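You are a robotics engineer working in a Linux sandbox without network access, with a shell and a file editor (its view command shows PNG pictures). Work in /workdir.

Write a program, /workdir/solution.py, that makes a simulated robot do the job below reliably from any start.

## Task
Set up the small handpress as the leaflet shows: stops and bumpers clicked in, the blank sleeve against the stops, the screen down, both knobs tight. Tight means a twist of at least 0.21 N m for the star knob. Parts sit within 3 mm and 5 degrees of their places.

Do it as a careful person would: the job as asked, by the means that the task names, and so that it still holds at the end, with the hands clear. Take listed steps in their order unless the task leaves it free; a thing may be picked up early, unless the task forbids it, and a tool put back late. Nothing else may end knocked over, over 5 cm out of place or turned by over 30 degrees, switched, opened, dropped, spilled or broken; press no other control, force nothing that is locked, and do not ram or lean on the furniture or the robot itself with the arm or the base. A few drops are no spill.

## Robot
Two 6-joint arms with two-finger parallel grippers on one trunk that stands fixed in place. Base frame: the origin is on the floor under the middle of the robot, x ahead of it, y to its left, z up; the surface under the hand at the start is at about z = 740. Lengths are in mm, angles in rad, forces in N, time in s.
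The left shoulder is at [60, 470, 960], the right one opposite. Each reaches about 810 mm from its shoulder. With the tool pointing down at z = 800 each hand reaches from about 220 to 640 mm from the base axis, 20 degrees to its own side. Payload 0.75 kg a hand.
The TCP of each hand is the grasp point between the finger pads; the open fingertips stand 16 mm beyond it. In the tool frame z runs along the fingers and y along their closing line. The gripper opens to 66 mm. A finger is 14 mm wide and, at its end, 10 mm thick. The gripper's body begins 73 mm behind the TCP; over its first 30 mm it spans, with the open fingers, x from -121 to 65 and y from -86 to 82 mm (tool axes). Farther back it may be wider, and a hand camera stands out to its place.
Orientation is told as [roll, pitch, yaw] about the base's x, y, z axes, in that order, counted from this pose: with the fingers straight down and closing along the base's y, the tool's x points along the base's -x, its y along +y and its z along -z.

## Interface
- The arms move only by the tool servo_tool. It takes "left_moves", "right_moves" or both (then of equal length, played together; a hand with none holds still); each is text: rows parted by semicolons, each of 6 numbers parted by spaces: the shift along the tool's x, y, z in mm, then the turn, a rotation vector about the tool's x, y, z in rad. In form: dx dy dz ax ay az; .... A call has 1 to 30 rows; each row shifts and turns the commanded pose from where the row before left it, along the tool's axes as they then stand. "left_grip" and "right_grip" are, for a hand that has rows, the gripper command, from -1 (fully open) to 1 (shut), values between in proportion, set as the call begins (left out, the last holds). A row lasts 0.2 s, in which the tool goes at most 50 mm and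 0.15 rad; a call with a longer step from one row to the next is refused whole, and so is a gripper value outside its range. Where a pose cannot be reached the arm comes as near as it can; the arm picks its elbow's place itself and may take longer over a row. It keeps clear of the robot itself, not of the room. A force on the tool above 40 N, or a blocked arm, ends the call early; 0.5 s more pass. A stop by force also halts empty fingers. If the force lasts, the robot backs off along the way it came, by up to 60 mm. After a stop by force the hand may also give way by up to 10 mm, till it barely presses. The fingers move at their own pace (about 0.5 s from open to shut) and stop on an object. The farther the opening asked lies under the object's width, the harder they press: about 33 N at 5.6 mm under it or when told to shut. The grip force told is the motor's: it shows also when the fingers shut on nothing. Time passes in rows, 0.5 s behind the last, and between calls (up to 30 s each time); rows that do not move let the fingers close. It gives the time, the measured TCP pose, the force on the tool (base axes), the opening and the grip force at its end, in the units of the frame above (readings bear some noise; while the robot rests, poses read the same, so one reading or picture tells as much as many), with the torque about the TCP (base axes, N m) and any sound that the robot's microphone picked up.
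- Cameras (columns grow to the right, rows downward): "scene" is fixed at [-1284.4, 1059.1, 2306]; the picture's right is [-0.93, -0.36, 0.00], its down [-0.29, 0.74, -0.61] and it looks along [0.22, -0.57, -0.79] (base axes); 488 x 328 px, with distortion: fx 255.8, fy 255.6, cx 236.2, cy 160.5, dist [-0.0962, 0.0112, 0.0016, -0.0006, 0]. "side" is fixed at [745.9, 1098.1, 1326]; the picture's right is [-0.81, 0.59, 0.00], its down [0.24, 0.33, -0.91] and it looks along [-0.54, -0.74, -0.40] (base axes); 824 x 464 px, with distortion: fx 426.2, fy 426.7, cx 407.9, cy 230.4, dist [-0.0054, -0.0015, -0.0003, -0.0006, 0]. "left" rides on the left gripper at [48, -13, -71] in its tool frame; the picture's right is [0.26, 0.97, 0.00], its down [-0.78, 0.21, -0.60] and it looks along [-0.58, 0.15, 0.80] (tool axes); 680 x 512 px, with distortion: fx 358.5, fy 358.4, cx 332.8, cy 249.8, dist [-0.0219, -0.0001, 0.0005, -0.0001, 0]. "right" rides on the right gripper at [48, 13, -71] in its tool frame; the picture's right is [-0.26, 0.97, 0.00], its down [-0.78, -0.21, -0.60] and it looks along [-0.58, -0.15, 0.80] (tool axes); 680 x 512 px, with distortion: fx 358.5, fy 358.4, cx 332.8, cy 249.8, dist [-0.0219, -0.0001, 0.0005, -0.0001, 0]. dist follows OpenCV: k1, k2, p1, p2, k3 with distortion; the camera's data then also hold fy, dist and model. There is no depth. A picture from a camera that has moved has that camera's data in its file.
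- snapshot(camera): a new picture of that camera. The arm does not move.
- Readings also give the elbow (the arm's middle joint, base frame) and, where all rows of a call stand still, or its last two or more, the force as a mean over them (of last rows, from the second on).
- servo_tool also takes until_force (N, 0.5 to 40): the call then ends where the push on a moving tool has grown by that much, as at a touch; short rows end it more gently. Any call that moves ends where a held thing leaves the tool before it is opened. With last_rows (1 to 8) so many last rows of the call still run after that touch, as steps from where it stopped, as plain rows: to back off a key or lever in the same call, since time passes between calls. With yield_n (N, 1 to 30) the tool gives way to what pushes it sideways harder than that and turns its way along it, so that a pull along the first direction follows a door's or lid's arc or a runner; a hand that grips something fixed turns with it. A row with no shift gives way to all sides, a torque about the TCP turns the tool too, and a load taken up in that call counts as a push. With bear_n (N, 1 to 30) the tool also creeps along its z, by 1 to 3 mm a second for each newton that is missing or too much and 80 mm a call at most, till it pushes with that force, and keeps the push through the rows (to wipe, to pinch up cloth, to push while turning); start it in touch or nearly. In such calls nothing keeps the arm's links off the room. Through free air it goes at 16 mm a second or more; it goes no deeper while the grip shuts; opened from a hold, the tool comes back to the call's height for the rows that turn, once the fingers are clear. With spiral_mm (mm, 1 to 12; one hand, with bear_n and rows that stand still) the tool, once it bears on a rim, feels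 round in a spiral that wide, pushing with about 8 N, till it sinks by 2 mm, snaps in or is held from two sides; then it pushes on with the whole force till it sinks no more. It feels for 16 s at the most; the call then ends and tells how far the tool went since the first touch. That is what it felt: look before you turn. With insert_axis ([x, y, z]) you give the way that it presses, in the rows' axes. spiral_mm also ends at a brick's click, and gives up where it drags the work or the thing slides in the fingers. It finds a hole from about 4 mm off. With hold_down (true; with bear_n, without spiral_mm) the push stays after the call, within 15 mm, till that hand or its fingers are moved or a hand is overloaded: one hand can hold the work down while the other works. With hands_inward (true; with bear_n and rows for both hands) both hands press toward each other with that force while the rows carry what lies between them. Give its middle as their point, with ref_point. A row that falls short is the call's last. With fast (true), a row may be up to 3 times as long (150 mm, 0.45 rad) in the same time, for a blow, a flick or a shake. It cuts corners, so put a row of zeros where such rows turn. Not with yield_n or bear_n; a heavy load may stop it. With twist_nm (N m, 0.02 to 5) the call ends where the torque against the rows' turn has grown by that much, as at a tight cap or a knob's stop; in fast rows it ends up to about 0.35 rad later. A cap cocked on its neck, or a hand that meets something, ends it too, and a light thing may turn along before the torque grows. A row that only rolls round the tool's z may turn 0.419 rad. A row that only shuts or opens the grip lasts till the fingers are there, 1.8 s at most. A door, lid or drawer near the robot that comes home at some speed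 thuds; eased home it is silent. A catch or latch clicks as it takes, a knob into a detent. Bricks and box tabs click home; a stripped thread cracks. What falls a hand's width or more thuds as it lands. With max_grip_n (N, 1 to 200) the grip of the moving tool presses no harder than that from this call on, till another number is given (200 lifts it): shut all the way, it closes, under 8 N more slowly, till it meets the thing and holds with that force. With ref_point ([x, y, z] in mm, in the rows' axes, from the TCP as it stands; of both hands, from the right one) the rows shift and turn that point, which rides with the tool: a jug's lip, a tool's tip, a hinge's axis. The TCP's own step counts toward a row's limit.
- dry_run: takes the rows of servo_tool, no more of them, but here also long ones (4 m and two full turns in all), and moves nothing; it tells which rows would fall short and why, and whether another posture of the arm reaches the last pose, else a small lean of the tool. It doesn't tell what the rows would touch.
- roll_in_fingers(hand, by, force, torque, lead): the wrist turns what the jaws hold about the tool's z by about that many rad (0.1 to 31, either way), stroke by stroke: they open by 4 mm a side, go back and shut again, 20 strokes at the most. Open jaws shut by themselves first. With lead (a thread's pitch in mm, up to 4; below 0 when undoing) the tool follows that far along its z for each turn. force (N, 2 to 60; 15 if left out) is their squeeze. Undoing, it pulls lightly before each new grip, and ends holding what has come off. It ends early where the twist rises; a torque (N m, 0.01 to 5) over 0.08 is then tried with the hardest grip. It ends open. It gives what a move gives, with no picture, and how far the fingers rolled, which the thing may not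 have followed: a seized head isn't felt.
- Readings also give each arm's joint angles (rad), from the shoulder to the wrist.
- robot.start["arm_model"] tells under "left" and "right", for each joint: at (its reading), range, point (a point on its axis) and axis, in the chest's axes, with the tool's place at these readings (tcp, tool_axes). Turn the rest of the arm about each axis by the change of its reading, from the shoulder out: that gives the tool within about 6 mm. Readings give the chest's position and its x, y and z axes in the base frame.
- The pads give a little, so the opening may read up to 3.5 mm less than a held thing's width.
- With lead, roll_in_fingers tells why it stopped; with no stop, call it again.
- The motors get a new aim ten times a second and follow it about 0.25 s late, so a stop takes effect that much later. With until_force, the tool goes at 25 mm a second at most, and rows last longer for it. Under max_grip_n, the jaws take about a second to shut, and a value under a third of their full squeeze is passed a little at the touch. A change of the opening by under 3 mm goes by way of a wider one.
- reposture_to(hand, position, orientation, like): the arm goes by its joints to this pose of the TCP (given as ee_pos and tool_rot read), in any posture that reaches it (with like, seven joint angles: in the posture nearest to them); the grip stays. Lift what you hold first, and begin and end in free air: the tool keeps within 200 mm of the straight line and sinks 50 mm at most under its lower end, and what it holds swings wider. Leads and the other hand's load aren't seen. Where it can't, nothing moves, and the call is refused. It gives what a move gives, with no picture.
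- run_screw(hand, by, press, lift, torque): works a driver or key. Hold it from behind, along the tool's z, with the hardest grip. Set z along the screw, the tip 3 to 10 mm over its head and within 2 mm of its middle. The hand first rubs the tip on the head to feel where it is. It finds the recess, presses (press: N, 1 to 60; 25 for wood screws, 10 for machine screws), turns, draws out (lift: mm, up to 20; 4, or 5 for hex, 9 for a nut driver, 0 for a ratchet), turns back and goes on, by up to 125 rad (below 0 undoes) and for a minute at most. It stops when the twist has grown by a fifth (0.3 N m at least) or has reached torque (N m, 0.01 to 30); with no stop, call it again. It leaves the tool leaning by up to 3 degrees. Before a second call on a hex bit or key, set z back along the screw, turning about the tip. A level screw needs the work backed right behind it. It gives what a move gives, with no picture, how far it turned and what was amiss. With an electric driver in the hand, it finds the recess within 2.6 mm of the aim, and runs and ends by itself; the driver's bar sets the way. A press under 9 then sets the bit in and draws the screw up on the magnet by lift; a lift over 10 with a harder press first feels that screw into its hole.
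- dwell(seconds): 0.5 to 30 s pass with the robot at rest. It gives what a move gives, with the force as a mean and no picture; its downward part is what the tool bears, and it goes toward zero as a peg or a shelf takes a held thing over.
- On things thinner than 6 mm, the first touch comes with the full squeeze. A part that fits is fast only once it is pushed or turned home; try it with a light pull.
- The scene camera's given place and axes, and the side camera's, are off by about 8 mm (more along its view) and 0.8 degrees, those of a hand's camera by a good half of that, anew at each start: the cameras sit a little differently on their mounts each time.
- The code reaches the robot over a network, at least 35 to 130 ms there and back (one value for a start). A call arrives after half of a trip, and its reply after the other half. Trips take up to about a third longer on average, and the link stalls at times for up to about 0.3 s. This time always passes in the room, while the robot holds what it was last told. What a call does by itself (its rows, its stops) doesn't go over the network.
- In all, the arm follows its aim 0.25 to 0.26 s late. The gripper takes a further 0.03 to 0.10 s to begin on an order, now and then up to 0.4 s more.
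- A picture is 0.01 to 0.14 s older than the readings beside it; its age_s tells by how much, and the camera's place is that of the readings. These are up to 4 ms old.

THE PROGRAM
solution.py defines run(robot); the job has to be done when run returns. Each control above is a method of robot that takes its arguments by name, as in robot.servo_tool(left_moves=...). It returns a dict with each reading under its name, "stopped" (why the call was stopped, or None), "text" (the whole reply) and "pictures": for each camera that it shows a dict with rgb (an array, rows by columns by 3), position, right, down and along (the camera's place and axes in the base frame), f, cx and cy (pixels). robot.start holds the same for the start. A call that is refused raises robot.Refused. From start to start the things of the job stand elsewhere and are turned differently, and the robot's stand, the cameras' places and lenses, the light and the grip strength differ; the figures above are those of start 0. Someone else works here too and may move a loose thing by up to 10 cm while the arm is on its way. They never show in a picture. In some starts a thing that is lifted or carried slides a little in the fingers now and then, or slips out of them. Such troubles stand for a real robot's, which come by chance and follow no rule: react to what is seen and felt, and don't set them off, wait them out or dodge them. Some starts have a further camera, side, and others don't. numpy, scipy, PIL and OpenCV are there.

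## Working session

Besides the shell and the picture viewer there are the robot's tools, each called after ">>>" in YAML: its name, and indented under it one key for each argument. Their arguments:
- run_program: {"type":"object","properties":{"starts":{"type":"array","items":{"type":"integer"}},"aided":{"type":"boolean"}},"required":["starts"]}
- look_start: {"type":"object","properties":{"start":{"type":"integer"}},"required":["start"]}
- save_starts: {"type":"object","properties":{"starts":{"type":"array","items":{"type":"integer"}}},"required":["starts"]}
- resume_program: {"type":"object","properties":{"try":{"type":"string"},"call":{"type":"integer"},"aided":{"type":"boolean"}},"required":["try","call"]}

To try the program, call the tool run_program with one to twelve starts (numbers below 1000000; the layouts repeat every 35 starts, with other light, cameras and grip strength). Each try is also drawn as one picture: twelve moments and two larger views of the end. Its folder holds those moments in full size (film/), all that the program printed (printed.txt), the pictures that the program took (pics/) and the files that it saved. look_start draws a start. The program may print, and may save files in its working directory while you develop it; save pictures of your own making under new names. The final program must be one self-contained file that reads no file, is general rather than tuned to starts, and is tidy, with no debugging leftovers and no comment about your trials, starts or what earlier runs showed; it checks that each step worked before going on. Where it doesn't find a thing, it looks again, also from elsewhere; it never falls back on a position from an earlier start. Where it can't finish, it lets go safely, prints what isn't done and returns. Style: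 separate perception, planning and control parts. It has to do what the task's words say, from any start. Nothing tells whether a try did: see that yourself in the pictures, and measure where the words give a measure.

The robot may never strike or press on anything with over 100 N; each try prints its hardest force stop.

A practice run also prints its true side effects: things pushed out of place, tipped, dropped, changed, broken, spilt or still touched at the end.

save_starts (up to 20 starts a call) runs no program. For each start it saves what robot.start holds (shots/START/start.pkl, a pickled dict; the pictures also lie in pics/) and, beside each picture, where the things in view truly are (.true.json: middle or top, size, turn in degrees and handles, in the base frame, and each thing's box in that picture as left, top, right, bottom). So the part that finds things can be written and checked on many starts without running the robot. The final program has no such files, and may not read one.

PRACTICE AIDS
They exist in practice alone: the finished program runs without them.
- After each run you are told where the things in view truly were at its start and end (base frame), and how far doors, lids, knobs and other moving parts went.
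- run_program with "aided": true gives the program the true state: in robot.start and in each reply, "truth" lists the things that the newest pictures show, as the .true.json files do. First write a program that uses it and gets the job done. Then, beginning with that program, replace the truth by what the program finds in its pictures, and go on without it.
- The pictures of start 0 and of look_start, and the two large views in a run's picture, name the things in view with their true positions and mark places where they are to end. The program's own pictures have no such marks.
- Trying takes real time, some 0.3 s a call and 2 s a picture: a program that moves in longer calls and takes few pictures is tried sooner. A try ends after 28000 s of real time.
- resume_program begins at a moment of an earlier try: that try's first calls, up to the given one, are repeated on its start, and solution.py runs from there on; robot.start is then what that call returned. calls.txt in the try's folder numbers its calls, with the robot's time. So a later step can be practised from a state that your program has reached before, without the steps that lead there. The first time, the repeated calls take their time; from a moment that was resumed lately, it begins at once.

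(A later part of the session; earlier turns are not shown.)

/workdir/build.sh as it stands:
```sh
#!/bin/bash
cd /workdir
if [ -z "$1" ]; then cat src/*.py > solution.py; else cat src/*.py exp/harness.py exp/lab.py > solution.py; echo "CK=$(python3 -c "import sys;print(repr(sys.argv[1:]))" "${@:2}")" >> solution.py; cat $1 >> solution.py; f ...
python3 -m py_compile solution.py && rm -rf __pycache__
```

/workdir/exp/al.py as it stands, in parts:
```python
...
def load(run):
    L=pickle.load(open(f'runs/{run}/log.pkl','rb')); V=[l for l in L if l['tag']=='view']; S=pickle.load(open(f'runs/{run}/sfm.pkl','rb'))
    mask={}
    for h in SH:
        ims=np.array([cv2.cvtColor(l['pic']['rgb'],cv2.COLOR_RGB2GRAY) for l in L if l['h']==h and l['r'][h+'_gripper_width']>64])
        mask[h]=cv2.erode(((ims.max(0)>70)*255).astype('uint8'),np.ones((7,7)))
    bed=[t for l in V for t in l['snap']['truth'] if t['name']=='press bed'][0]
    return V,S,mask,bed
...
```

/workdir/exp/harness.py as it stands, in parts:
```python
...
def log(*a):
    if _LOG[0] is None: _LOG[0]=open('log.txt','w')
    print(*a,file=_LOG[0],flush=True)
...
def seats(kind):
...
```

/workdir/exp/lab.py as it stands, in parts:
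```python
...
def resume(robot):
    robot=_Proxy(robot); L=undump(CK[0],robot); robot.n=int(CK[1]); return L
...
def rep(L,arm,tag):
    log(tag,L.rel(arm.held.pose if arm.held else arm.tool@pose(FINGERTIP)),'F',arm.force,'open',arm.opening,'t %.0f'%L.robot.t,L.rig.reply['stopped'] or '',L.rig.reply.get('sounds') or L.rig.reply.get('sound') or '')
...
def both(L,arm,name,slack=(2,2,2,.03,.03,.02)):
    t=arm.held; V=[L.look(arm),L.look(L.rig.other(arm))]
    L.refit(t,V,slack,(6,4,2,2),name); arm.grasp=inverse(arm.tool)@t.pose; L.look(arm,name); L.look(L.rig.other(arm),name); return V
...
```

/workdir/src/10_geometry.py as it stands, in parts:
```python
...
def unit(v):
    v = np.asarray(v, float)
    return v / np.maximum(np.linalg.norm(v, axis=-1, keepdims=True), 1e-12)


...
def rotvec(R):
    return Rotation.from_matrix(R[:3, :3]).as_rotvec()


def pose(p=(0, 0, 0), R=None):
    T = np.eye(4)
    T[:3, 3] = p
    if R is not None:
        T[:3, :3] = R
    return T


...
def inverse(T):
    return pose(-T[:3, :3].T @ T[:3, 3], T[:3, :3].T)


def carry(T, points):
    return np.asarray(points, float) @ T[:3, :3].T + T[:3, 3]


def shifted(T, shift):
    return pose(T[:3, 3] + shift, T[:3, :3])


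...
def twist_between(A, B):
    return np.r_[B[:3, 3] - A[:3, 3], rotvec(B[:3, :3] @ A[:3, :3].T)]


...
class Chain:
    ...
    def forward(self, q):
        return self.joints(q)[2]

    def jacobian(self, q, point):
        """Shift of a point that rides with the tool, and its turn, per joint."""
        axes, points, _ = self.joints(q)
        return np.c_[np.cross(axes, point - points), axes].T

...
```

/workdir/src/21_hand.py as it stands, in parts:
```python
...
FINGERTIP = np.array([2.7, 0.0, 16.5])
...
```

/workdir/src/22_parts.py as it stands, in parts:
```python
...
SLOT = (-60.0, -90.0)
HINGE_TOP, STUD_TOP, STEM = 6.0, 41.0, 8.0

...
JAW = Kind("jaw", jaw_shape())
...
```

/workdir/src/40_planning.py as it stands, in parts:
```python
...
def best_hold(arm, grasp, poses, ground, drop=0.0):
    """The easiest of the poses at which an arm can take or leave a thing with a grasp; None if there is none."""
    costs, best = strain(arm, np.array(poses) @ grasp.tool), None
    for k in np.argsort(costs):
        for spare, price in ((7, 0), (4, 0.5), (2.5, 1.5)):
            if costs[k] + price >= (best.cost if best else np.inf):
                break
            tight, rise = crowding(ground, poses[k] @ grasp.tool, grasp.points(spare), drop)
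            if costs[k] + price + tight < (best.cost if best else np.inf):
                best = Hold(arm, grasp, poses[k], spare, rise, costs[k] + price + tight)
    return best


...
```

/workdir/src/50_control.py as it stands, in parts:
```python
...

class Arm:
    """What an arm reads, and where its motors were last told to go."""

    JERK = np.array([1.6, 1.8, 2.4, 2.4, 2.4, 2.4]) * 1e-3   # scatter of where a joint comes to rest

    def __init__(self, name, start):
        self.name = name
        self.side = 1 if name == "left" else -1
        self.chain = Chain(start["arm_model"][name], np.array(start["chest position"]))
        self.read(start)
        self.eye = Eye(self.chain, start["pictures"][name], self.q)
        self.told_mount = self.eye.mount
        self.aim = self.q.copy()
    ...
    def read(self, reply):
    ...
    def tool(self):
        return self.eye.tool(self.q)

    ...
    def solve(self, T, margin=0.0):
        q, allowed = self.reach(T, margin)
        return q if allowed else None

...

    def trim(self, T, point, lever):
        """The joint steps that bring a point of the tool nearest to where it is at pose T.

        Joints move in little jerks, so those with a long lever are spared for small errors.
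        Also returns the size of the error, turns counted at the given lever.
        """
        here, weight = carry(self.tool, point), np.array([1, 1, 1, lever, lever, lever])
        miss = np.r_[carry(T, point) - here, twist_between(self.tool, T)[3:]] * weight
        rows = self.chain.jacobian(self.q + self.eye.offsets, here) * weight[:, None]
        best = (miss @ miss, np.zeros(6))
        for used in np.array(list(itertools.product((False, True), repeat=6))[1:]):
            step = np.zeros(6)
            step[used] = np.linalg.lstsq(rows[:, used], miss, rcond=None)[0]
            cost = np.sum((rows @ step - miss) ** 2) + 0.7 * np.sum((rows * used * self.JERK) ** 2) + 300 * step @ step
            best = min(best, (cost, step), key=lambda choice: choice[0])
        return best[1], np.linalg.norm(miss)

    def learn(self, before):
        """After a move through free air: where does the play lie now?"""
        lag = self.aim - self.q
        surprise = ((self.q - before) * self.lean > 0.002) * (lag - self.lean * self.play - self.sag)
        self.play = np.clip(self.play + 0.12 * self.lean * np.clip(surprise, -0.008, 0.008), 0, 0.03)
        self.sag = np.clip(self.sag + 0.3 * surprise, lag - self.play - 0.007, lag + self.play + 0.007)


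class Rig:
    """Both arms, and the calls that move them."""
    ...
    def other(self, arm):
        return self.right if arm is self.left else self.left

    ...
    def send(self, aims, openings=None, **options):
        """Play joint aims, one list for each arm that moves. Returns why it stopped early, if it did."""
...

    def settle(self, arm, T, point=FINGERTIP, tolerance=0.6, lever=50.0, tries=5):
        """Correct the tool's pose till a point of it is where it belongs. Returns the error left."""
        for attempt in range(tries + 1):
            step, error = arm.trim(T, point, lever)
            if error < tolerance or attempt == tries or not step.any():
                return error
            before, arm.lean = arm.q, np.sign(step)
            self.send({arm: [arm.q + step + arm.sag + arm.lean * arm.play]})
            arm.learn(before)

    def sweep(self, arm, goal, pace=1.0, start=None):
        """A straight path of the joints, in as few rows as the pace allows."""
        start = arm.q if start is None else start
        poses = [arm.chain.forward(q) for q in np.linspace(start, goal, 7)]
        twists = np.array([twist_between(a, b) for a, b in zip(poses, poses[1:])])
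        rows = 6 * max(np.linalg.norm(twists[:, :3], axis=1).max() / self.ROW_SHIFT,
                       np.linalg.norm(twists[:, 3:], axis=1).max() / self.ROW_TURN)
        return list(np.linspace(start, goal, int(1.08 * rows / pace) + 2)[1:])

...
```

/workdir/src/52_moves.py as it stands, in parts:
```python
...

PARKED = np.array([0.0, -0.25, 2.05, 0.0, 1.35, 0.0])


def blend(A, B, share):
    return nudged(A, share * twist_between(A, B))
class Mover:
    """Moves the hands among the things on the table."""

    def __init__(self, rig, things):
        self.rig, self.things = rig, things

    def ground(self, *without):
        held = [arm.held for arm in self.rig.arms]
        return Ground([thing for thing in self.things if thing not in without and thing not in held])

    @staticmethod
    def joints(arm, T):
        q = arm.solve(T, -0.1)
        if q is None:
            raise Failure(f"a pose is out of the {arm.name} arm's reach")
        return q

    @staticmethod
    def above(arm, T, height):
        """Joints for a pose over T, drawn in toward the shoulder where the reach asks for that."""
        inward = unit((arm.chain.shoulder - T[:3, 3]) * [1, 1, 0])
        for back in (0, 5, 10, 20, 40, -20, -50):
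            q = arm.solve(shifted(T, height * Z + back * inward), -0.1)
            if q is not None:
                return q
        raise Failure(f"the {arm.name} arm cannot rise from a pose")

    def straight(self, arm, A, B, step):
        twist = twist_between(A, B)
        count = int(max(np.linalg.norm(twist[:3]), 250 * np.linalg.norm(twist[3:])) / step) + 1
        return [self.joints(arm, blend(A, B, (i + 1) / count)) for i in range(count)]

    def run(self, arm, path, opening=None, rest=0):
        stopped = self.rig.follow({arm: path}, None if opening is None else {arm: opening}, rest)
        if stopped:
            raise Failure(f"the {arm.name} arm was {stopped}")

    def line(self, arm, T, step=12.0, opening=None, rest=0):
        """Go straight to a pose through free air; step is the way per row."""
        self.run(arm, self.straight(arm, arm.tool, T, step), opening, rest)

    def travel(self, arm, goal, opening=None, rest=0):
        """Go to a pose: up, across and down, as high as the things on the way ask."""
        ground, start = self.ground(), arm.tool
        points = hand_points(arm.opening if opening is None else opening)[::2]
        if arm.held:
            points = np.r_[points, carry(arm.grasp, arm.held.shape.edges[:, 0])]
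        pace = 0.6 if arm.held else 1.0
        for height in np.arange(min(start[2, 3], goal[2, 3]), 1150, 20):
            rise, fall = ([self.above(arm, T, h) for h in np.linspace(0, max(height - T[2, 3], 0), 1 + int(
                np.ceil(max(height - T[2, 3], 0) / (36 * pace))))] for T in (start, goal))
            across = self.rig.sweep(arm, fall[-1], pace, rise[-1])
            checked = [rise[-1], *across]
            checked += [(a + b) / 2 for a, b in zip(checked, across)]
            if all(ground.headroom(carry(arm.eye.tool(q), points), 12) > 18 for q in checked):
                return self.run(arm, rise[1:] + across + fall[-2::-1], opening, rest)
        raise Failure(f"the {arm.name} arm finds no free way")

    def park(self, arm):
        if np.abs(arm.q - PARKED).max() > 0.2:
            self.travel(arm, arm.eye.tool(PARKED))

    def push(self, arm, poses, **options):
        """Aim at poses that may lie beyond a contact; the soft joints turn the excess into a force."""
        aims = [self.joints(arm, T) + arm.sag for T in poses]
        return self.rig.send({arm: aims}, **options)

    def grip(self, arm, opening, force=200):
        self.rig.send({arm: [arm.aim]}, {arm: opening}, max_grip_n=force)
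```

View /workdir/v/m.png

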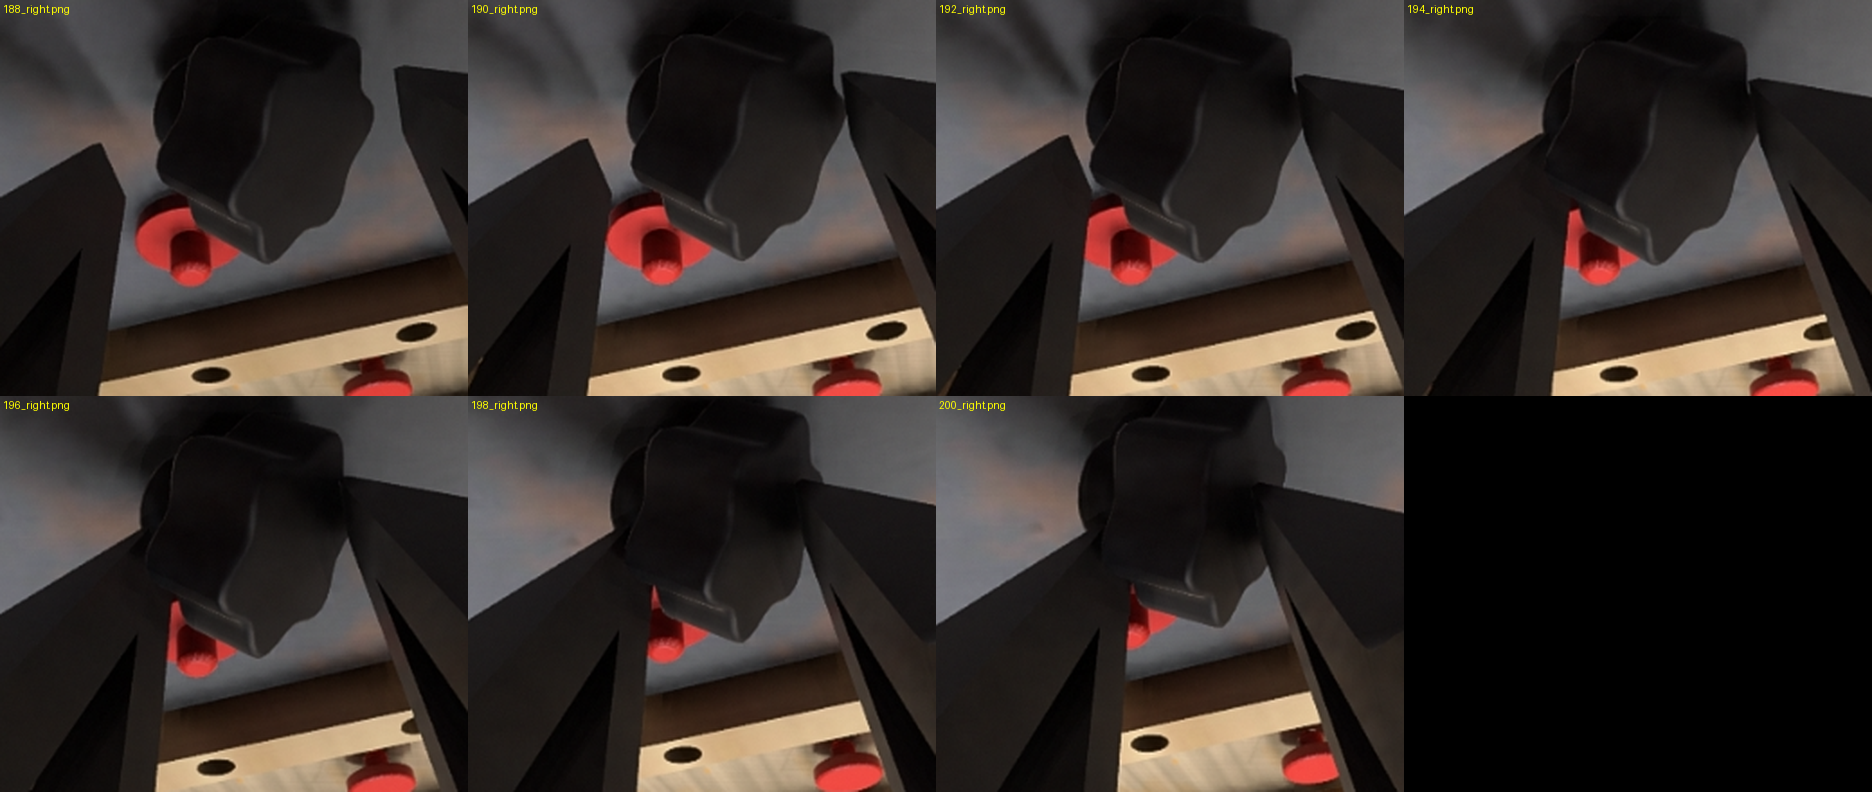

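```bash
cd /workdir; python3 - <<'E'
import pickle,numpy as np,glob
np.set_printoptions(precision=1,suppress=True,linewidth=250)
D=pickle.load(open('/workdir/runs/015_start1/D.pkl','rb'))
S=[d for d in D if d[0]=='step']; q0=S[0][2]
for j in range(6):
    for a,b in ((0,20),(20,50),(50,75)): print(j,' '.join('%.1f'%((d[2]-q0)[j]*1e3) for d in S[a:b]))
E
```

```text
0 0.0 -0.3 0.2 0.1 -0.4 0.5 3.5 3.3 3.6 4.8 5.7 9.0 10.2 14.5 15.0 15.9 16.0 16.0 19.2 19.4
0 19.7 19.7 19.6 19.6 18.8 16.7 17.0 15.5 14.5 11.8 11.4 8.0 7.9 7.7 7.5 4.9 4.5 3.2 3.4 3.7 3.4 -1.4 -2.3 -3.0 -6.4 -6.2 -6.0 -6.0 -7.8 -10.1
0 -10.6 -10.6 -10.3 -10.1 -10.9 -10.3 -9.4 -6.7 -6.1 -6.3 -6.2 -3.2 -2.5 0.2 3.5 4.3 4.5 4.5 7.5 7.8 7.8 8.9 10.3 11.9 12.7
1 0.0 5.0 9.8 14.0 14.1 18.0 20.9 24.1 24.9 25.2 29.3 34.9 40.9 41.3 40.9 40.3 43.3 48.0 53.8 58.4
1 59.0 59.2 59.8 59.9 59.9 59.6 59.4 59.7 59.4 58.5 56.4 55.4 49.5 48.9 46.2 46.1 37.4 36.2 35.4 32.9 32.6 22.3 21.7 21.9 20.8 14.9 14.1 6.9 3.0 2.2
1 1.9 0.8 1.7 0.2 1.1 0.9 -0.3 0.2 0.6 1.5 1.3 4.3 6.8 6.8 7.1 18.8 19.0 21.5 23.3 28.3 28.7 33.4 41.0 45.7 46.7
2 0.0 -6.6 -14.3 -16.9 -16.2 -18.8 -21.2 -25.8 -28.0 -28.4 -30.2 -39.2 -45.0 -45.0 -43.7 -43.3 -45.3 -49.0 -58.8 -63.1
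2 -66.3 -66.6 -67.0 -66.8 -66.3 -65.8 -65.5 -56.0 -48.8 -45.2 -36.6 -34.4 -29.3 -29.5 -30.8 -31.2 -20.7 -19.1 -18.5 -17.4 -17.5 -0.3 0.1 -1.3 -1.3 3.9 4.4 12.1 16.7 17.6
2 17.0 18.6 17.6 17.8 11.3 11.0 9.1 2.6 1.8 0.1 0.9 -4.3 -6.4 -6.7 -7.2 -20.9 -21.1 -22.3 -24.7 -31.0 -31.7 -34.7 -47.3 -51.8 -55.0
3 0.0 2.3 1.8 1.9 2.0 1.8 2.1 13.1 12.5 11.9 11.3 11.4 10.5 11.1 12.4 12.0 21.1 21.3 21.0 21.1
3 20.9 20.9 16.7 16.7 17.1 16.9 14.4 12.2 13.4 14.4 12.5 13.5 4.4 5.4 4.7 4.3 4.6 5.0 -6.1 -6.2 -6.2 -4.8 -4.5 -4.1 -4.3 -13.6 -15.2 -15.8 -15.2 -14.6
3 -14.4 -14.5 -15.0 -12.6 -10.2 -9.7 -10.5 -10.3 -10.6 2.4 2.2 3.6 2.9 3.0 1.0 3.4 2.7 2.7 3.8 13.0 13.0 12.7 13.1 12.3 12.1
4 0.0 1.8 6.3 5.9 5.3 6.0 7.4 12.4 15.7 15.7 15.0 23.2 27.0 26.7 25.9 26.2 28.5 28.4 43.7 45.1
4 45.8 46.1 44.0 43.7 43.2 41.1 41.2 28.3 27.2 26.6 22.0 19.2 12.0 15.7 18.6 18.0 9.3 7.9 8.4 7.8 8.0 -7.7 -7.7 -6.8 -6.0 -8.2 -7.8 -15.2 -16.2 -16.5
4 -15.6 -17.8 -19.6 -13.4 -12.9 -13.4 -9.1 -4.8 -4.5 -3.1 -5.6 -1.4 -0.8 -0.1 0.3 13.0 13.1 13.1 14.4 18.6 18.8 20.4 27.3 28.9 31.3
5 0.0 -1.6 0.7 0.6 0.1 1.0 2.7 1.8 4.1 5.5 7.7 10.7 14.1 17.8 19.5 20.5 20.2 20.2 23.2 23.3
5 23.7 23.7 23.9 23.9 22.9 19.4 21.9 22.0 18.6 15.6 16.3 12.6 12.3 12.3 11.5 10.1 8.0 6.6 8.4 8.7 8.4 2.9 -1.0 -2.0 -6.9 -5.9 -6.6 -5.0 -6.9 -11.3
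5 -11.9 -11.7 -10.2 -8.0 -10.1 -11.6 -8.8 -6.5 -5.9 -7.1 -6.8 -5.0 -3.0 -0.5 5.5 4.6 6.9 6.9 9.1 8.7 8.7 9.9 11.8 14.6 15.4
```

```bash
cd /workdir; python3 - <<'E'
import re
p='src/50_control.py'; s=open(p).read()
s=s.replace('''    JERK = np.array([1.6, 1.8, 2.4, 2.4, 2.4, 2.4]) * 1e-3   # scatter of where a joint comes to rest
''','''    JERK = np.array([1.4, 2.2, 2.8, 2.8, 2.8, 2.4]) * 1e-3  # scatter of where a joint comes to rest
    STIFFNESS = np.array([100, 350, 350, 25, 60, 20]) * 1e3  # N mm per rad
''')
a=s.index('    def trim(self'); b=s.index('    def learn(self')
s=s[:a]+'''    def rates(self, point):
        """Shift of a point of the tool, and the tool's turn, per joint."""
        return self.chain.jacobian(self.q + self.eye.offsets, carry(self.tool, point))

    def load(self, force, point):
        """How far the aims must lie beyond the joints for a point of the tool to exert a force."""
        return force @ self.rates(point)[:3] / self.STIFFNESS

    def trim(self, T, point, lever, height=1.0):
        """The joint steps that bring a point of the tool nearest to where it is at pose T, and the error now.

        Joints move in little jerks, so those with a long lever are spared for small errors.
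        Turns count at the given lever, errors along the shoulder's arc with the weight height.
        """
        rows, weight = self.rates(point), np.diag([1, 1, 1, lever, lever, lever])
        arc = unit(rows[:3, 1])
        weight[:3, :3] -= (1 - height) * np.outer(arc, arc)
        miss = weight @ np.r_[carry(T, point) - carry(self.tool, point), twist_between(self.tool, T)[3:]]
        rows = weight @ rows * SUBSETS[:, None]
        steps = np.linalg.solve(rows.swapaxes(1, 2) @ rows + 300 * np.eye(6), (miss @ rows)[..., None])[..., 0]
        costs = (np.sum((np.einsum("nij,nj->ni", rows, steps) - miss) ** 2, 1)
                 + 0.6 * np.sum((rows * self.JERK) ** 2, (1, 2)) + 300 * np.sum(steps ** 2, 1))
        return steps[costs.argmin()], np.linalg.norm(miss)

'''+s[b:]
s=s.replace('''class Arm:
''','''SUBSETS = np.array(list(itertools.product((0.0, 1.0), repeat=6))[1:])


class Arm:
''',1)
a=s.index('    def settle(self'); b=s.index('    def sweep(self')
s=s[:a]+'''    def nudge(self, arm, step):
        """Move joints by small steps. A step too small to overcome their sticking starts from farther back."""
        before, arm.lean = arm.q, np.sign(step)
        short = (step != 0) & (np.abs(step) < 1.5 * arm.JERK)
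        goal = arm.q + step + arm.sag + arm.lean * arm.play
        back = np.where(short, arm.q + arm.sag - arm.lean * (arm.play + 3 * arm.JERK), goal)
        self.send({arm: [back, back, goal] if short.any() else [goal]})
        arm.learn(before)

    def settle(self, arm, T, point=FINGERTIP, tolerance=0.8, lever=50.0, height=1.0, tries=5):
        """Correct the tool's pose till a point of it is where it belongs. Returns the error left."""
        for attempt in range(tries + 1):
            step, error = arm.trim(T, point, lever, height)
            if error < tolerance or attempt == tries:
                return error
            self.nudge(arm, step)

'''+s[b:]
open(p,'w').write(s)
p='src/52_moves.py'; s=open(p).read()
s+='''
    @staticmethod
    def swung(arm, T, point, height):
        """The pose from which the shoulder alone lowers a point of the tool by a height to where it is at T."""
        q = Mover.joints(arm, T)
        return arm.eye.tool(q - SHOULDER * height / np.linalg.norm((carry(T, point) - arm.chain.shoulder)[:2]))

    def lower(self, arm, point, way, force, wiggle=1.0):
        """Lower the tool by the shoulder, so that it does not stray, and bear down. Returns how far it sank."""
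        start, load = carry(arm.tool, point), arm.load(-force * Z, point)
        still = arm.q + arm.sag + SHOULDER * arm.play
        down = SHOULDER * way / -arm.rates(point)[2, 1]
        aims = [still + share * down + share ** 2 * load for share in ((0.3, 0.7, 1) if way else (1,))]
        if wiggle:
            aims += [aims[-1] + wiggle * WIGGLE * [a, 0, b, -a, b, 0] for a, b in ((1, 0), (0, 1), (-1, 0), (0, -1), (0, 0))]
        arm.lean = SHOULDER.copy()
        self.rig.send({arm: aims})
        return start[2] - carry(arm.tool, point)[2]

    def seek(self, arm, T, point, depth, force, capture, taps):
        """Tap round the place where a point of the tool touches at pose T, till it sinks in by a depth."""
        centre = carry(T, point)
        places = np.indices((41, 41)).reshape(2, -1).T * 0.25 - 5
        squared = np.sum(places ** 2, 1)
        belief = np.exp(-squared / 1.6) + 0.06 * np.exp(-squared / 9)

        def caught(offset):
            return np.exp(-(np.sum((places - offset[..., None, :]) ** 2, -1) / capture ** 2) ** 2)

        catches, surface, drift = caught(places), centre[2], np.zeros(2)
        for tap in range(taps):
            chances = catches @ belief
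            goal = shifted(T, np.r_[places[chances.argmax()] - drift, surface - centre[2]])
            for attempt in range(8):
                self.rig.nudge(arm, arm.trim(self.swung(arm, goal, point, 5.0), point, 40.0, 0.3)[0]
                               if attempt or not tap else -SHOULDER * 5 / -arm.rates(point)[2, 1])
                here, arc = carry(arm.tool, point), arm.rates(point)[:3, 1]
                landing = (here + arc * (surface - here[2]) / arc[2] - centre)[:2]
                if caught(landing + drift) @ belief > (0.65 - 0.06 * attempt) * chances.max():
                    break
            sank = self.lower(arm, point, max(here[2] - surface, 0.1), force)
            trace = [carry(arm.tool, point) - centre]
            while sank > 0.3 and carry(arm.tool, point)[2] > centre[2] - depth:
                sank = self.lower(arm, point, 0, force)
                trace.append(carry(arm.tool, point) - centre)
            here = carry(arm.tool, point)
            log("  tap", tap, attempt, places[chances.argmax()], landing, *trace, arm.force)
            if here[2] <= centre[2] - depth:
                return True
            belief = belief * (1 - 0.8 * caught((here - centre)[:2]))
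            drift += 0.3 * (np.clip((here - centre)[:2] - landing, -2, 2) - drift)
            surface += 0.5 * (here[2] - surface)
        return False
'''
s=s.replace('''PARKED = np.array([0.0, -0.25, 2.05, 0.0, 1.35, 0.0])
''','''PARKED = np.array([0.0, -0.25, 2.05, 0.0, 1.35, 0.0])
SHOULDER = np.eye(6)[1]
WIGGLE = np.array([3, 0, 5, 5, 5, 0]) * 1e-3    # about as much as the joints' friction takes up
''')
open(p,'w').write(s)
p='src/40_planning.py'; s=open(p).read()
s=s.replace("((7, 0), (4, 0.5), (2.5, 1.5))","((15, 0), (10, 0.2), (6.5, 0.6), (4, 1.3), (2.5, 2.5))")
open(p,'w').write(s)
p='src/22_parts.py'; s=open(p).read()
s=s.replace("6.0, 41.0, 8.0","6.0, 40.0, 8.0")
open(p,'w').write(s)
E
cat > exp/t12.py <<'E'
def run(robot):
    L=resume(robot); rig=L.rig; m=L.m; arm=L.arm; t=arm.held; S=seats(JAW)[1]; o=rig.other(arm)
    G=lambda z: shifted(L.bed.pose@S,(z-26)*Z)@inverse(arm.grasp)
    for k in range(8):
        t0=L.robot.t; tip=arm.grasp[:3,3]
        m.line(arm,m.swung(arm,G(40),tip,9)); ok=m.seek(arm,G(40),tip,4.5,4,1.0,15); rep(L,arm,'seek %s %.0f s'%(ok,L.robot.t-t0))
        m.line(arm,shifted(arm.tool,18*Z),5,rest=1)
        if k%2: both(L,arm,'up',(1.5,1.5,1.5,.04,.04,.02))
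E
./build.sh exp/t12.py /workdir/runs/021_start1/i.pkl 118
```

```text
(no output)
```

>>> resume_program:
  try: "021_start1"
  call: 118
  aided: true

```text
start 1: the program ran to its end; ended at 377 s after 201 calls; force stops 1, the hardest at 41 N; side effects: sp jaw1 is still touched; picture: runs/023_start1/film.png
truly, at the start (base frame, mm): press bed middle [472.0, -50.0, 761.0], turned -90.0 degrees; glass platen middle [461.0, 158.0, 762.0], turned -94.0 degrees; blank sleeve middle [475.0, -467.0, 759.0], turned -1.0 degrees; sleeve screen middle [468.0, 363.0, 768.0], turned 86.0 degrees; clamp jaw middle [540.0, -375.0, 752.0], turned 178.0 degrees; clamp jaw middle [506.0, -544.0, 744.0], turned -5.0 degrees; small squeegee middle [601.0, -357.0, 787.0], turned -91.0 degrees; register stop middle [360.0, -308.0, 754.0], turned -96.0 degrees; register stop middle [437.0, -306.0, 754.0], turned -152.0 degrees; register stop middle [412.0, -207.0, 746.0], turned 36.0 degrees; screen bumper middle [497.0, -265.0, 761.0], turned -91.0 degrees; screen bumper middle [520.0, -224.0, 747.0], turned 47.0 degrees; star knob middle [415.0, -339.0, 759.0], turned 147.0 degrees; star knob middle [391.0, -392.0, 759.0], turned -91.0 degrees; screen board middle [467.0, 255.0, 749.0], turned -94.0 degrees; screen hinge middle [614.0, -25.0, 775.0], turned to -0.0 degrees (shut 0.0, open 65.0)
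truly, at the end (base frame, mm): press bed middle [418.0, -44.0, 761.0], turned -91.0 degrees; glass platen middle [461.0, 158.0, 762.0], turned -94.0 degrees; blank sleeve middle [475.0, -467.0, 759.0], turned -1.0 degrees; sleeve screen middle [413.0, -17.0, 783.0], turned -92.0 degrees; clamp jaw middle [540.0, -375.0, 752.0], turned 178.0 degrees; clamp jaw middle [560.0, -71.0, 826.0], turned -91.0 degrees; small squeegee middle [601.0, -357.0, 787.0], turned -91.0 degrees; register stop middle [412.0, -207.0, 746.0], turned 36.0 degrees; screen bumper middle [497.0, -265.0, 761.0], turned -91.0 degrees; screen bumper middle [520.0, -224.0, 747.0], turned 47.0 degrees; star knob middle [415.0, -339.0, 759.0], turned 147.0 degrees; star knob middle [391.0, -392.0, 759.0], turned -91.0 degrees; screen hinge middle [560.0, -22.0, 775.0], turned to -0.0 degrees (shut 0.0, open 65.0); leaflet middle [797.0, -33.0, 873.0], turned -87.0 degrees; screen board middle [467.0, 255.0, 749.0], turned -94.0 degrees; fittings board middle [476.0, -370.0, 754.0], turned -91.0 degrees
truly, parts that move: screen hinge turns from 0 (shut) to 65 (open) degrees: -0 at the start, -0 to -0 on the way, -0 at the end
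```

```bash
cd /workdir; cat runs/023_start1/log.txt
```

```text
  tap 0 5 [0. 0.] [-1.07  0.79] [ 0.21  3.2  -1.04] [ 1.66  4.17 -1.38] [ 4.13  5.59 -1.46] [-0.9  0.   6.7]
  tap 1 4 [0. 0.] [-0.61 -2.04] [-0.86 -0.94 -0.94] [-1.05  0.62 -0.39] [-1.   0.  -1.5]
  tap 2 3 [ 0.25 -0.25] [ 0.06 -0.25] [ 1.5   1.64 -1.67] [ 3.28  2.81 -1.63] [ 3.1  3.1 11.1]
  tap 3 7 [ 0.25 -0.25] [ 1.11 -6.35] [ 0.47 -7.49 -0.39] [-1.05 -8.98 -1.39] [-1.75 -9.82 -1.31] [1.3 0.7 1.7]
  tap 4 4 [ 0.25 -0.25] [-0.83 -0.42] [-1.22 -1.82 -1.26] [-1.8  -2.87 -1.  ] [-5.6 -4.6  4.5]
  tap 5 5 [ 0.25 -0.25] [ 0.63 -1.21] [ 3.29 -4.49 -2.05] [ 3.89 -4.98 -2.09] [2.8 2.2 8.6]
  tap 6 1 [ 0.25 -0.25] [-0.79 -0.08] [ 1.05 -1.33 -9.86] [-0.7 -1.5 -4. ]
seek True 60 s [140.07 -24.3   30.14   1.87   0.96   1.05] F [-0.7 -1.5 -4. ] open 40.9 t 218  
  tap 0 5 [0. 0.] [0.36 0.46] [ 1.25 -0.95 -5.89] [3.5 2.7 0.6]
seek True 9 s [140.26 -23.91  34.12   2.32   0.47   0.26] F [3.5 2.7 0.6] open 40.9 t 229  
 fit up jaw [-1.07 -0.4   1.55 -0.3   4.89  0.53] 0.67 181
  tap 0 7 [0. 0.] [-3.08 -7.37] [-12.34 -20.82   2.43] [-11.76  -8.86  16.62] [-3.5 -2.4 -0.1]
  tap 1 7 [0. 0.] [  3.72 -12.37] [-11.52 -27.83  18.5 ] [-16.09  -8.69  40.12] [0.  0.2 0.1]
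  tap 2 7 [0. 0.] [ -0.1  -12.11] [  4.4  -21.86  40.43] [ 5.8  4.6 -1.1]
  tap 3 7 [0. 0.] [13.79 -6.8 ] [ 27.22 -33.    53.44] [4.5 3.3 0.3]
  tap 4 7 [0. 0.] [-116.73   -0.56] [-168.15  -32.66   -1.08] [-193.11  -44.6    -0.63] [1.7 2.1 7. ]
  tap 5 7 [0. 0.] [-202.65  -21.34] [-207.21  -26.39   -1.22] [-1.9 -3.6  3.1]
  tap 6 7 [0. 0.] [3.5  2.59] [ 5.6  -3.66  0.18] [ 7.03 -7.66 -5.49] [-4.4 -3.5  1.8]
seek True 70 s [146.16 -30.51  34.53   1.44   0.4   -0.8 ] F [-4.4 -3.5  1.8] open 41.1 t 301  
  tap 0 7 [0. 0.] [-1.66  2.7 ] [-1.57  3.92 -4.67] [-0.1 -1.2  1.2]
seek True 11 s [137.34 -19.09  35.32   0.97  -1.     0.68] F [-0.1 -1.2  1.2] open 41.1 t 313  
 fit up jaw [-1.51 -0.47  1.84 -3.54 -0.89  0.11] 0.18 178
  tap 0 3 [0. 0.] [ 0.53 -1.1 ] [-0.3   0.25 -3.01] [ 0.26  0.91 -3.15] [0.7 0.9 3. ]
  tap 1 1 [ 0.  -0.5] [-0.53 -0.89] [-0.78 -1.08 -2.78] [-0.76 -0.83 -2.85] [2.1 0.6 2.4]
  tap 2 0 [ 0.5  -0.25] [-0.4  -0.95] [ 0.74 -0.3  -3.77] [ 2.15  0.08 -5.33] [2.3 1.9 3.2]
seek True 20 s [141.13 -22.86  34.67   0.74   0.25  -1.23] F [2.3 1.9 3.2] open 41.1 t 335  
  tap 0 4 [0. 0.] [-0.2  -0.19] [-2.26 -0.29 -2.46] [-1.79 -0.11 -2.31] [1.6 0.8 1.1]
  tap 1 1 [0. 0.] [0.14 0.29] [-0.36  0.55 -2.35] [-0.45  0.9  -3.01] [-0.63  0.73 -2.99] [2.  0.4 1.5]
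  tap 2 2 [ 0.25 -0.25] [1.34 0.27] [ 1.43 -0.9  -4.99] [-1.9 -1.9  2.5]
seek True 22 s [140.44 -23.86  35.02   0.81   0.8   -0.43] F [-1.9 -1.9  2.5] open 41.1 t 358  
 fit up jaw [-1.4  -0.66  0.22 -4.01  0.05  0.58] 0.28 178
  tap 0 0 [0. 0.] [-0.57 -0.4 ] [-0.67 -1.75 -3.32] [-0.09 -1.6  -5.89] [3.2 3.2 2.2]
seek True 7 s [138.92 -24.59  34.11   0.4    1.34  -0.16] F [3.2 3.2 2.2] open 41.1 t 367  
  tap 0 1 [0. 0.] [ 1.04 -0.12] [ 0.69 -0.82 -5.77] [-0.4  1.   0.4]
seek True 6 s [139.69 -23.79  34.23  -0.46   0.14  -0.59] F [-0.4  1.   0.4] open 41.1 t 374  
 fit up jaw [ 0.11  0.05 -0.15 -1.02  0.42 -0.67] 0.33 178
```

```bash
cd /workdir; cat >> exp/harness.py <<'E'
_TR=[None]
def _traced(send):
    def f(rig,aims,*a,**k):
        q0={arm:arm.q for arm in aims}; r=send(rig,aims,*a,**k)
        if _TR[0] is None: _TR[0]=open('trace.txt','w')
        for arm in aims:
            g=lambda v:' '.join('%6.1f'%x for x in v*1e3)
            print(getattr(rig.robot,'n',0),arm.name[0],'%2d'%len(aims[arm]),'q',' '.join('%5.2f'%x for x in arm.q),'| dq',g(arm.q-q0[arm]),'| lag',g(np.array(aims[arm][-1])-arm.q),'| sag',g(arm.sag),'| play',g(arm.play),'|',[l for l in rig.reply['text'].split('\n') if not l.startswith(('right','chest','left','t:'))],file=_TR[0],flush=True)
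        return r
    return f
Rig.send=_traced(Rig.send)
E
sed -i 's/for k in range(8):/for k in range(3):/; s/4.5,4,1.0,15/4.5,4,1.0,(15,15,2)[k]/' exp/t12.py; ./build.sh exp/t12.py /workdir/runs/021_start1/i.pkl 118
```

```text
(no output)
```

>>> resume_program:
  try: "021_start1"
  call: 118
  aided: true

```text
start 1: the program ran to its end; ended at 218 s after 60 calls; force stops 0; side effects: sp jaw1 is still touched; picture: runs/024_start1/film.png
truly, at the start (base frame, mm): press bed middle [472.0, -50.0, 761.0], turned -90.0 degrees; glass platen middle [461.0, 158.0, 762.0], turned -94.0 degrees; blank sleeve middle [475.0, -467.0, 759.0], turned -1.0 degrees; sleeve screen middle [468.0, 363.0, 768.0], turned 86.0 degrees; clamp jaw middle [540.0, -375.0, 752.0], turned 178.0 degrees; clamp jaw middle [506.0, -544.0, 744.0], turned -5.0 degrees; small squeegee middle [601.0, -357.0, 787.0], turned -91.0 degrees; register stop middle [360.0, -308.0, 754.0], turned -96.0 degrees; register stop middle [437.0, -306.0, 754.0], turned -152.0 degrees; register stop middle [412.0, -207.0, 746.0], turned 36.0 degrees; screen bumper middle [497.0, -265.0, 761.0], turned -91.0 degrees; screen bumper middle [520.0, -224.0, 747.0], turned 47.0 degrees; star knob middle [415.0, -339.0, 759.0], turned 147.0 degrees; star knob middle [391.0, -392.0, 759.0], turned -91.0 degrees; screen board middle [467.0, 255.0, 749.0], turned -94.0 degrees; screen hinge middle [614.0, -25.0, 775.0], turned to -0.0 degrees (shut 0.0, open 65.0)
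truly, at the end (base frame, mm): press bed middle [418.0, -44.0, 761.0], turned -91.0 degrees; glass platen middle [461.0, 158.0, 762.0], turned -94.0 degrees; blank sleeve middle [475.0, -467.0, 759.0], turned -1.0 degrees; sleeve screen middle [413.0, -19.0, 783.0], turned -91.0 degrees; clamp jaw middle [558.0, -89.0, 827.0], turned -95.0 degrees; small squeegee middle [601.0, -357.0, 787.0], turned -91.0 degrees; register stop middle [437.0, -306.0, 754.0], turned -152.0 degrees; register stop middle [412.0, -207.0, 746.0], turned 36.0 degrees; screen bumper middle [520.0, -224.0, 747.0], turned 47.0 degrees; screen hinge middle [560.0, -22.0, 775.0], turned to -0.0 degrees (shut 0.0, open 65.0); leaflet middle [797.0, -33.0, 873.0], turned -87.0 degrees; screen board middle [467.0, 255.0, 749.0], turned -94.0 degrees; fittings board middle [476.0, -370.0, 754.0], turned -91.0 degrees
truly, parts that move: screen hinge turns from 0 (shut) to 65 (open) degrees: -0 at the start, -0 to -0 on the way, -0 at the end
```

```bash
cd /workdir; cat runs/024_start1/log.txt; head -2 runs/024_start1/trace.txt; cut -d'|' -f1-6 runs/024_start1/trace.txt | awk '{printf "%s %s %s |",$1,$3,$7; for(i=13;i<=17;i++) printf " %5.0f",$i; printf " | lag"; for(i=21;i<=25;i++) printf " %4.0f",$i; printf " | sag"; for(i=29;i<=33;i++) printf " %3.0f",$i; printf " | play"; for(i=37;i<=41;i++) printf " %2.0f",$i; print " ",$44,$45,$46}' | head -100
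```

```text
  tap 0 7 [0. 0.] [-1.22 -0.42] [-0.16  2.77 -1.14] [ 1.94  4.17 -1.68] [ 4.03  5.98 -1.23] [-5.8 -4.6  4.5]
  tap 1 7 [0. 0.] [ 4.26 -2.71] [11.8   0.   -8.23] [-2.  -1.3  7.2]
seek True 22 s [150.79 -22.77  31.79   1.95  -1.32  -1.29] F [-2.  -1.3  7.2] open 40.9 t 180  
  tap 0 7 [0. 0.] [ 3.12 -8.08] [  6.01 -10.82   7.47] [  3.4  -18.25  -1.08] [  5.35 -22.08   3.22] [-5.9 -4.7 -0.1]
  tap 1 7 [0. 0.] [ 5.82 -9.51] [ 5.47 -7.64 -6.23] [4.3 3.1 4.6]
seek True 22 s [144.59 -30.52  33.79   1.37   1.33  -0.14] F [4.3 3.1 4.6] open 40.9 t 203  
 fit up jaw [-1.    0.41  2.16 -0.41  2.52  0.04] 0.25 180
  tap 0 7 [0. 0.] [ 1.9  -3.64] [ 2.98 -9.94 -3.52] [  4.69 -12.61  -4.6 ] [1.5 1.3 1.2]
seek True 12 s [143.91 -35.5   35.44   0.27   2.33  -3.15] F [1.5 1.3 1.2] open 40.9 t 216  
119 r  3 q  0.73  0.96  0.78 -0.25  1.10  0.93 | dq   -2.7    2.9   -6.9    8.1    4.6   -4.7 | lag  -17.1  100.2 -184.6   83.9  139.9  -67.9 | sag   -1.4  -11.6    1.6   -7.5   -5.7    5.4 | play    0.0   10.2    4.3    3.2    3.5    1.7 | []
120 r  1 q  0.73  0.98  0.78 -0.21  1.10  0.92 | dq    0.2   26.2   -2.8   41.4   -2.7  -14.7 | lag  -20.0  108.1 -212.3   92.0  160.9  -76.0 | sag   -9.1   82.0 -172.3   72.7  128.5  -58.2 | play    1.0   11.1    5.2    4.2    4.4    2.7 | []
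119 3 0.78 |    -3     3    -7     8     5 | lag  -17  100 -185   84  140 | sag  -1 -12   2  -8  -6 | play  0 10  4  3  4  []  
120 1 0.78 |     0    26    -3    41    -3 | lag  -20  108 -212   92  161 | sag  -9  82 -172  73 128 | play  1 11  5  4  4  []  
121 1 0.78 |     0     1    -3     6    -1 | lag  -26  118 -244  104  188 | sag -12  89 -199  80 150 | play  1 12  6  5  4  []  
122 1 0.78 |    -5     1    -3    14     5 | lag  -28  127 -275  105  212 | sag -18  99 -230  91 177 | play  1 12  7  6  4  []  
123 1 0.76 |    -5     0   -15    12    20 | lag  -28  138 -295  102  219 | sag -21 108 -260  94 200 | play  2 12  8  7  5  []  
124 1 0.74 |     0     6   -24    -9    18 | lag  -30  149 -303  103  218 | sag -23 119 -279  94 206 | play  3 12  9  7  6  []  
125 1 0.72 |    -2    15   -19    10    11 | lag  -29  152 -307  103  223 | sag -23 129 -286  94 208 | play  3 13 10  7  7  []  
126 1 0.72 |    -0     0    -1    -0    -1 | lag  -23  163 -325   80  240 | sag -24 132 -290  94 210 | play  3 14 11  7  8  []  
127 1 0.72 |    -2     0    -1     1     6 | lag  -22  172 -342   80  250 | sag -24 142 -307  94 225 | play  3 14 11  7  8  []  
128 8 0.68 |    -4    27   -31    23     9 | lag  -20  156 -290   79  228 | sag -24 151 -324  94 234 | play  3 14 11  7  9  []  
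129 6 0.68 |    -7     3    -5    22   -11 | lag  -16  169 -315   79  248 | sag -24 151 -324  94 234 | play  3 14 11  7  9  []  
130 6 0.67 |    -7     5   -12    24    -5 | lag  -16  167 -308   76  242 | sag -24 151 -324  94 234 | play  3 14 11  7  9  []  
131 1 0.70 |    -2   -24    35    17   -26 | lag  -22  153 -360   77  260 | sag -24 151 -324  94 234 | play  3 14 11  7  9  []  
132 1 0.71 |    -0    -4     3     1     3 | lag  -10  143 -345   28  288 | sag -24 156 -342  92 243 | play  3 13 11  7  9  []  
133 1 0.69 |     2     1   -20   -52    39 | lag   -8  155 -322   30  274 | sag -20 156 -342  42 271 | play  3 13 11  7 10  []  
134 1 0.67 |     7    20   -17   -21    16 | lag   -8  159 -323   36  274 | sag -18 156 -340  41 269 | play  3 13 11  8  9  []  
135 3 0.67 |     0     3    -2    -1     0 | lag   -4  136 -338   43  287 | sag -16 153 -340  42 268 | play  4 12 11  8  9  []  
136 1 0.67 |     0     1    -2     0     1 | lag   -3  136 -338   42  291 | sag -15 153 -340  42 271 | play  4 12 11  8  9  []  
137 1 0.67 |     0     0    -0    -0     0 | lag   -2  137 -340   42  297 | sag -14 153 -340  42 275 | play  4 12 11  8  9  []  
138 1 0.67 |     0    -0     1    -0    -1 | lag   -1  137 -341   42  304 | sag -13 153 -340  42 281 | play  4 12 11  8  9  []  
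139 8 0.59 |    -5    54   -72     3    11 | lag   -6  122 -264   46  280 | sag -12 153 -340  42 288 | play  4 12 11  8  9  []  
140 5 0.65 |    -6   -33    56    10   -15 | lag   -6  158 -438   43  356 | sag -12 153 -340  42 288 | play  4 12 11  8  9  []  
141 2 0.70 |     6   -49    47   -14    -4 | lag    6  194 -526   35  417 | sag -12 158 -420  40 340 | play  4 11 11  7  9  []  
142 1 0.70 |     0     0    -1    -1     2 | lag   12  199 -529   42  399 | sag  -5 176 -508  41 401 | play  5 10 11  7  9  []  
143 1 0.70 |     0    -1     2    -2    -1 | lag   17  206 -536   42  403 | sag   0 182 -511  41 401 | play  5 10 11  7  9  []  
144 1 0.70 |     0    -0     0     0    -0 | lag   23  214 -542   41  401 | sag   5 189 -518  41 401 | play  5 10 11  7  9  []  
145 1 0.70 |    -0    -1     1    -0    -0 | lag   29  222 -548   41  402 | sag  11 196 -524  41 401 | play  5 10 11  7  9  []  
146 1 0.70 |     0    -0    -0     0     0 | lag   35  231 -555   41  401 | sag  17 205 -530  41 401 | play  5 10 11  7  9  []  
147 1 0.70 |     0    -0     0    -0     0 | lag   41  240 -562   41  401 | sag  23 214 -537  41 401 | play  5 10 11  7  9  []  
148 1 0.70 |     0    -0     0     0    -0 | lag   46  250 -570   41  401 | sag  29 223 -544  41 401 | play  5 10 11  7  9  []  
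149 1 0.70 |     0    -0    -0     0     0 | lag   52  259 -577   41  401 | sag  35 232 -552  41 401 | play  5 10 11  7  9  []  
150 8 0.67 |   -10    17   -29    14    29 | lag   50  259 -526   33  376 | sag  40 242 -559  41 401 | play  5 10 11  7  9  []  
151 6 0.70 |   -11    -0    23    15     2 | lag   51  260 -578   32  402 | sag  40 242 -559  41 401 | play  5 10 11  7  9  []  
152 6 0.68 |   -12     1   -19    18    24 | lag   52  259 -536   28  380 | sag  40 242 -559  41 401 | play  5 10 11  7  9  []  
153 1 0.71 |   -10   -40    30     9    -7 | lag   51  264 -588   32  408 | sag  40 242 -559  41 401 | play  5 10 11  7  9  []  
154 1 0.69 |    32     8   -15   -36   -40 | lag   67  296 -603   29  402 | sag  40 252 -570  41 401 | play  5  9 11  7  9  []  
155 3 0.69 |     0    -1     4    -2    -9 | lag   84  321 -612   19  413 | sag  54 279 -584  39 404 | play  6 10 12  7  8  []  
156 3 0.70 |    -0    -0     0     0    -1 | lag  101  342 -611   12  405 | sag  71 304 -593  34 404 | play  6 10 12  8  8  []  
157 1 0.70 |     0     0     0    -0    -0 | lag  117  363 -611    6  405 | sag  88 325 -593  28 404 | play  6 10 12  8  8  []  
158 1 0.69 |     0     0    -1    -0     0 | lag  133  383 -610   -1  404 | sag 104 346 -593  21 404 | play  6 10 12  8  8  []  
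159 1 0.70 |     0    -0     1    -0    -0 | lag  149  403 -611   -7  405 | sag 120 366 -593  14 404 | play  6 10 12  8  8  []  
160 1 0.70 |     1    -0     1    -0    -0 | lag  165  424 -611  -14  405 | sag 136 386 -593   8 404 | play  6 10 12  8  8  []  
161 8 0.62 |    -4    78   -74    26    44 | lag  156  376 -515  -18  364 | sag 152 407 -593   1 404 | play  6 10 12  8  8  []  
162 5 0.71 |    -4   -68    85    30    -9 | lag  156  450 -720  -17  466 | sag 152 407 -593   1 404 | play  6 10 12  8  8  []  
167 3 0.71 |    19    -2     2   -46   -24 | lag  177  453 -711  -76  406 | sag 152 433 -701  -7 451 | play  6  9 12  7  8  []  
168 1 0.70 |     2     2    -8   -35   -20 | lag  182  461 -694  -77  396 | sag 164 437 -701 -61 421 | play  7  9 12  8  9  []  
169 1 0.70 |     7     5    -3   -12    -0 | lag  183  468 -698  -80  394 | sag 168 444 -701 -64 413 | play  8  9 12  9 10  []  
170 1 0.70 |     0     2    -3    -1     2 | lag  184  474 -699  -64  392 | sag 170 451 -701 -66 411 | play  9 10 12 10 10  []  
171 1 0.70 |     0     0    -0    -0     0 | lag  185  482 -701  -66  393 | sag 170 457 -701 -66 409 | play  9 10 12 10 10  []  
172 1 0.70 |     0     0     0    -0    -0 | lag  185  490 -702  -66  393 | sag 170 465 -701 -66 409 | play  9 10 12 10 10  []  
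173 1 0.70 |     0     0     0    -1    -1 | lag  184  498 -702  -65  394 | sag 170 473 -701 -66 409 | play  9 10 12 10 10  []  
174 1 0.70 |    -0    -1     2     1    -2 | lag  185  506 -703  -67  396 | sag 170 481 -701 -66 409 | play  9 10 12 10 10  []  
175 1 0.70 |    -0     0    -0     0    -0 | lag  185  514 -701  -66  394 | sag 170 489 -701 -66 409 | play  9 10 12 10 10  []  
176 8 0.70 |   -10    28    -3     7    13 | lag  180  508 -695  -66  400 | sag 170 497 -701 -66 409 | play  9 10 12 10 10  []  
177 6 0.68 |    -7    10   -19     8    16 | lag  177  504 -678  -67  396 | sag 170 497 -701 -66 409 | play  9 10 12 10 10  []  
178 5 0.71 |    -9   -50    36    17    21 | lag  179  519 -776  -69  440 | sag 170 497 -701 -66 409 | play  9 10 12 10 10  []  
```

```bash
cd /workdir; cat > exp/t13.py <<'E'
def run(robot):
    L=resume(robot); rig=L.rig; m=L.m; arm=L.arm; t=arm.held; S=seats(JAW)[1]; o=rig.other(arm)
    G=lambda z: shifted(L.bed.pose@S,(z-26)*Z)@inverse(arm.grasp)
    def dry(T):
        row=inverse(arm.chain.forward(arm.aim))@arm.chain.forward(m.joints(arm,T)+arm.sag)
        log(L.robot.dry_run(right_moves=' '.join('%f'%x for x in (*row[:3,3],*rotvec(row))))['text'])
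    dry(G(55)); log(o.tool,arm.tool); m.park(o); dry(G(55))
    m.line(arm,G(55)); log(rig.reply['text'])
    q=arm.q.copy()
    for q2 in (.6,.55,.5,.45,.4,.35,.45,.6):
        g=q.copy(); g[2]=q2; g[1]=q[1]-(q2-q[2])/2-.05; g[4]=q[4]-(q2-q[2])/2; rig.send({arm:list(np.linspace(arm.aim,g,4)[1:])})
E
./build.sh exp/t13.py /workdir/runs/021_start1/i.pkl 118
```

```text
(no output)
```

>>> resume_program:
  try: "021_start1"
  call: 118
  aided: true

```text
start 1: the program ran to its end; ended at 173 s after 12 calls; force stops 0; side effects: sp jaw1 is still touched; picture: runs/025_start1/film.png
truly, at the start (base frame, mm): press bed middle [472.0, -50.0, 761.0], turned -90.0 degrees; glass platen middle [461.0, 158.0, 762.0], turned -94.0 degrees; blank sleeve middle [475.0, -467.0, 759.0], turned -1.0 degrees; sleeve screen middle [468.0, 363.0, 768.0], turned 86.0 degrees; clamp jaw middle [540.0, -375.0, 752.0], turned 178.0 degrees; clamp jaw middle [506.0, -544.0, 744.0], turned -5.0 degrees; small squeegee middle [601.0, -357.0, 787.0], turned -91.0 degrees; register stop middle [360.0, -308.0, 754.0], turned -96.0 degrees; register stop middle [437.0, -306.0, 754.0], turned -152.0 degrees; register stop middle [412.0, -207.0, 746.0], turned 36.0 degrees; screen bumper middle [497.0, -265.0, 761.0], turned -91.0 degrees; screen bumper middle [520.0, -224.0, 747.0], turned 47.0 degrees; star knob middle [415.0, -339.0, 759.0], turned 147.0 degrees; star knob middle [391.0, -392.0, 759.0], turned -91.0 degrees; screen board middle [467.0, 255.0, 749.0], turned -94.0 degrees; screen hinge middle [614.0, -25.0, 775.0], turned to -0.0 degrees (shut 0.0, open 65.0)
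truly, at the end (base frame, mm): press bed middle [418.0, -44.0, 761.0], turned -91.0 degrees; glass platen middle [461.0, 158.0, 762.0], turned -94.0 degrees; blank sleeve middle [475.0, -467.0, 759.0], turned -1.0 degrees; sleeve screen middle [413.0, -19.0, 783.0], turned -91.0 degrees; clamp jaw middle [558.0, -67.0, 846.0], turned -91.0 degrees; small squeegee middle [601.0, -357.0, 787.0], turned -91.0 degrees; register stop middle [437.0, -306.0, 754.0], turned -152.0 degrees; register stop middle [412.0, -207.0, 746.0], turned 36.0 degrees; screen bumper middle [520.0, -224.0, 747.0], turned 47.0 degrees; screen hinge middle [560.0, -22.0, 775.0], turned to -0.0 degrees (shut 0.0, open 65.0); leaflet middle [797.0, -33.0, 873.0], turned -87.0 degrees; green t-shirt middle [498.0, 587.0, 766.0]; fittings board middle [476.0, -370.0, 754.0], turned -91.0 degrees; screen board middle [467.0, 255.0, 749.0], turned -94.0 degrees
truly, parts that move: screen hinge turns from 0 (shut) to 65 (open) degrees: -0 at the start, -0 to -0 on the way, -0 at the end
```

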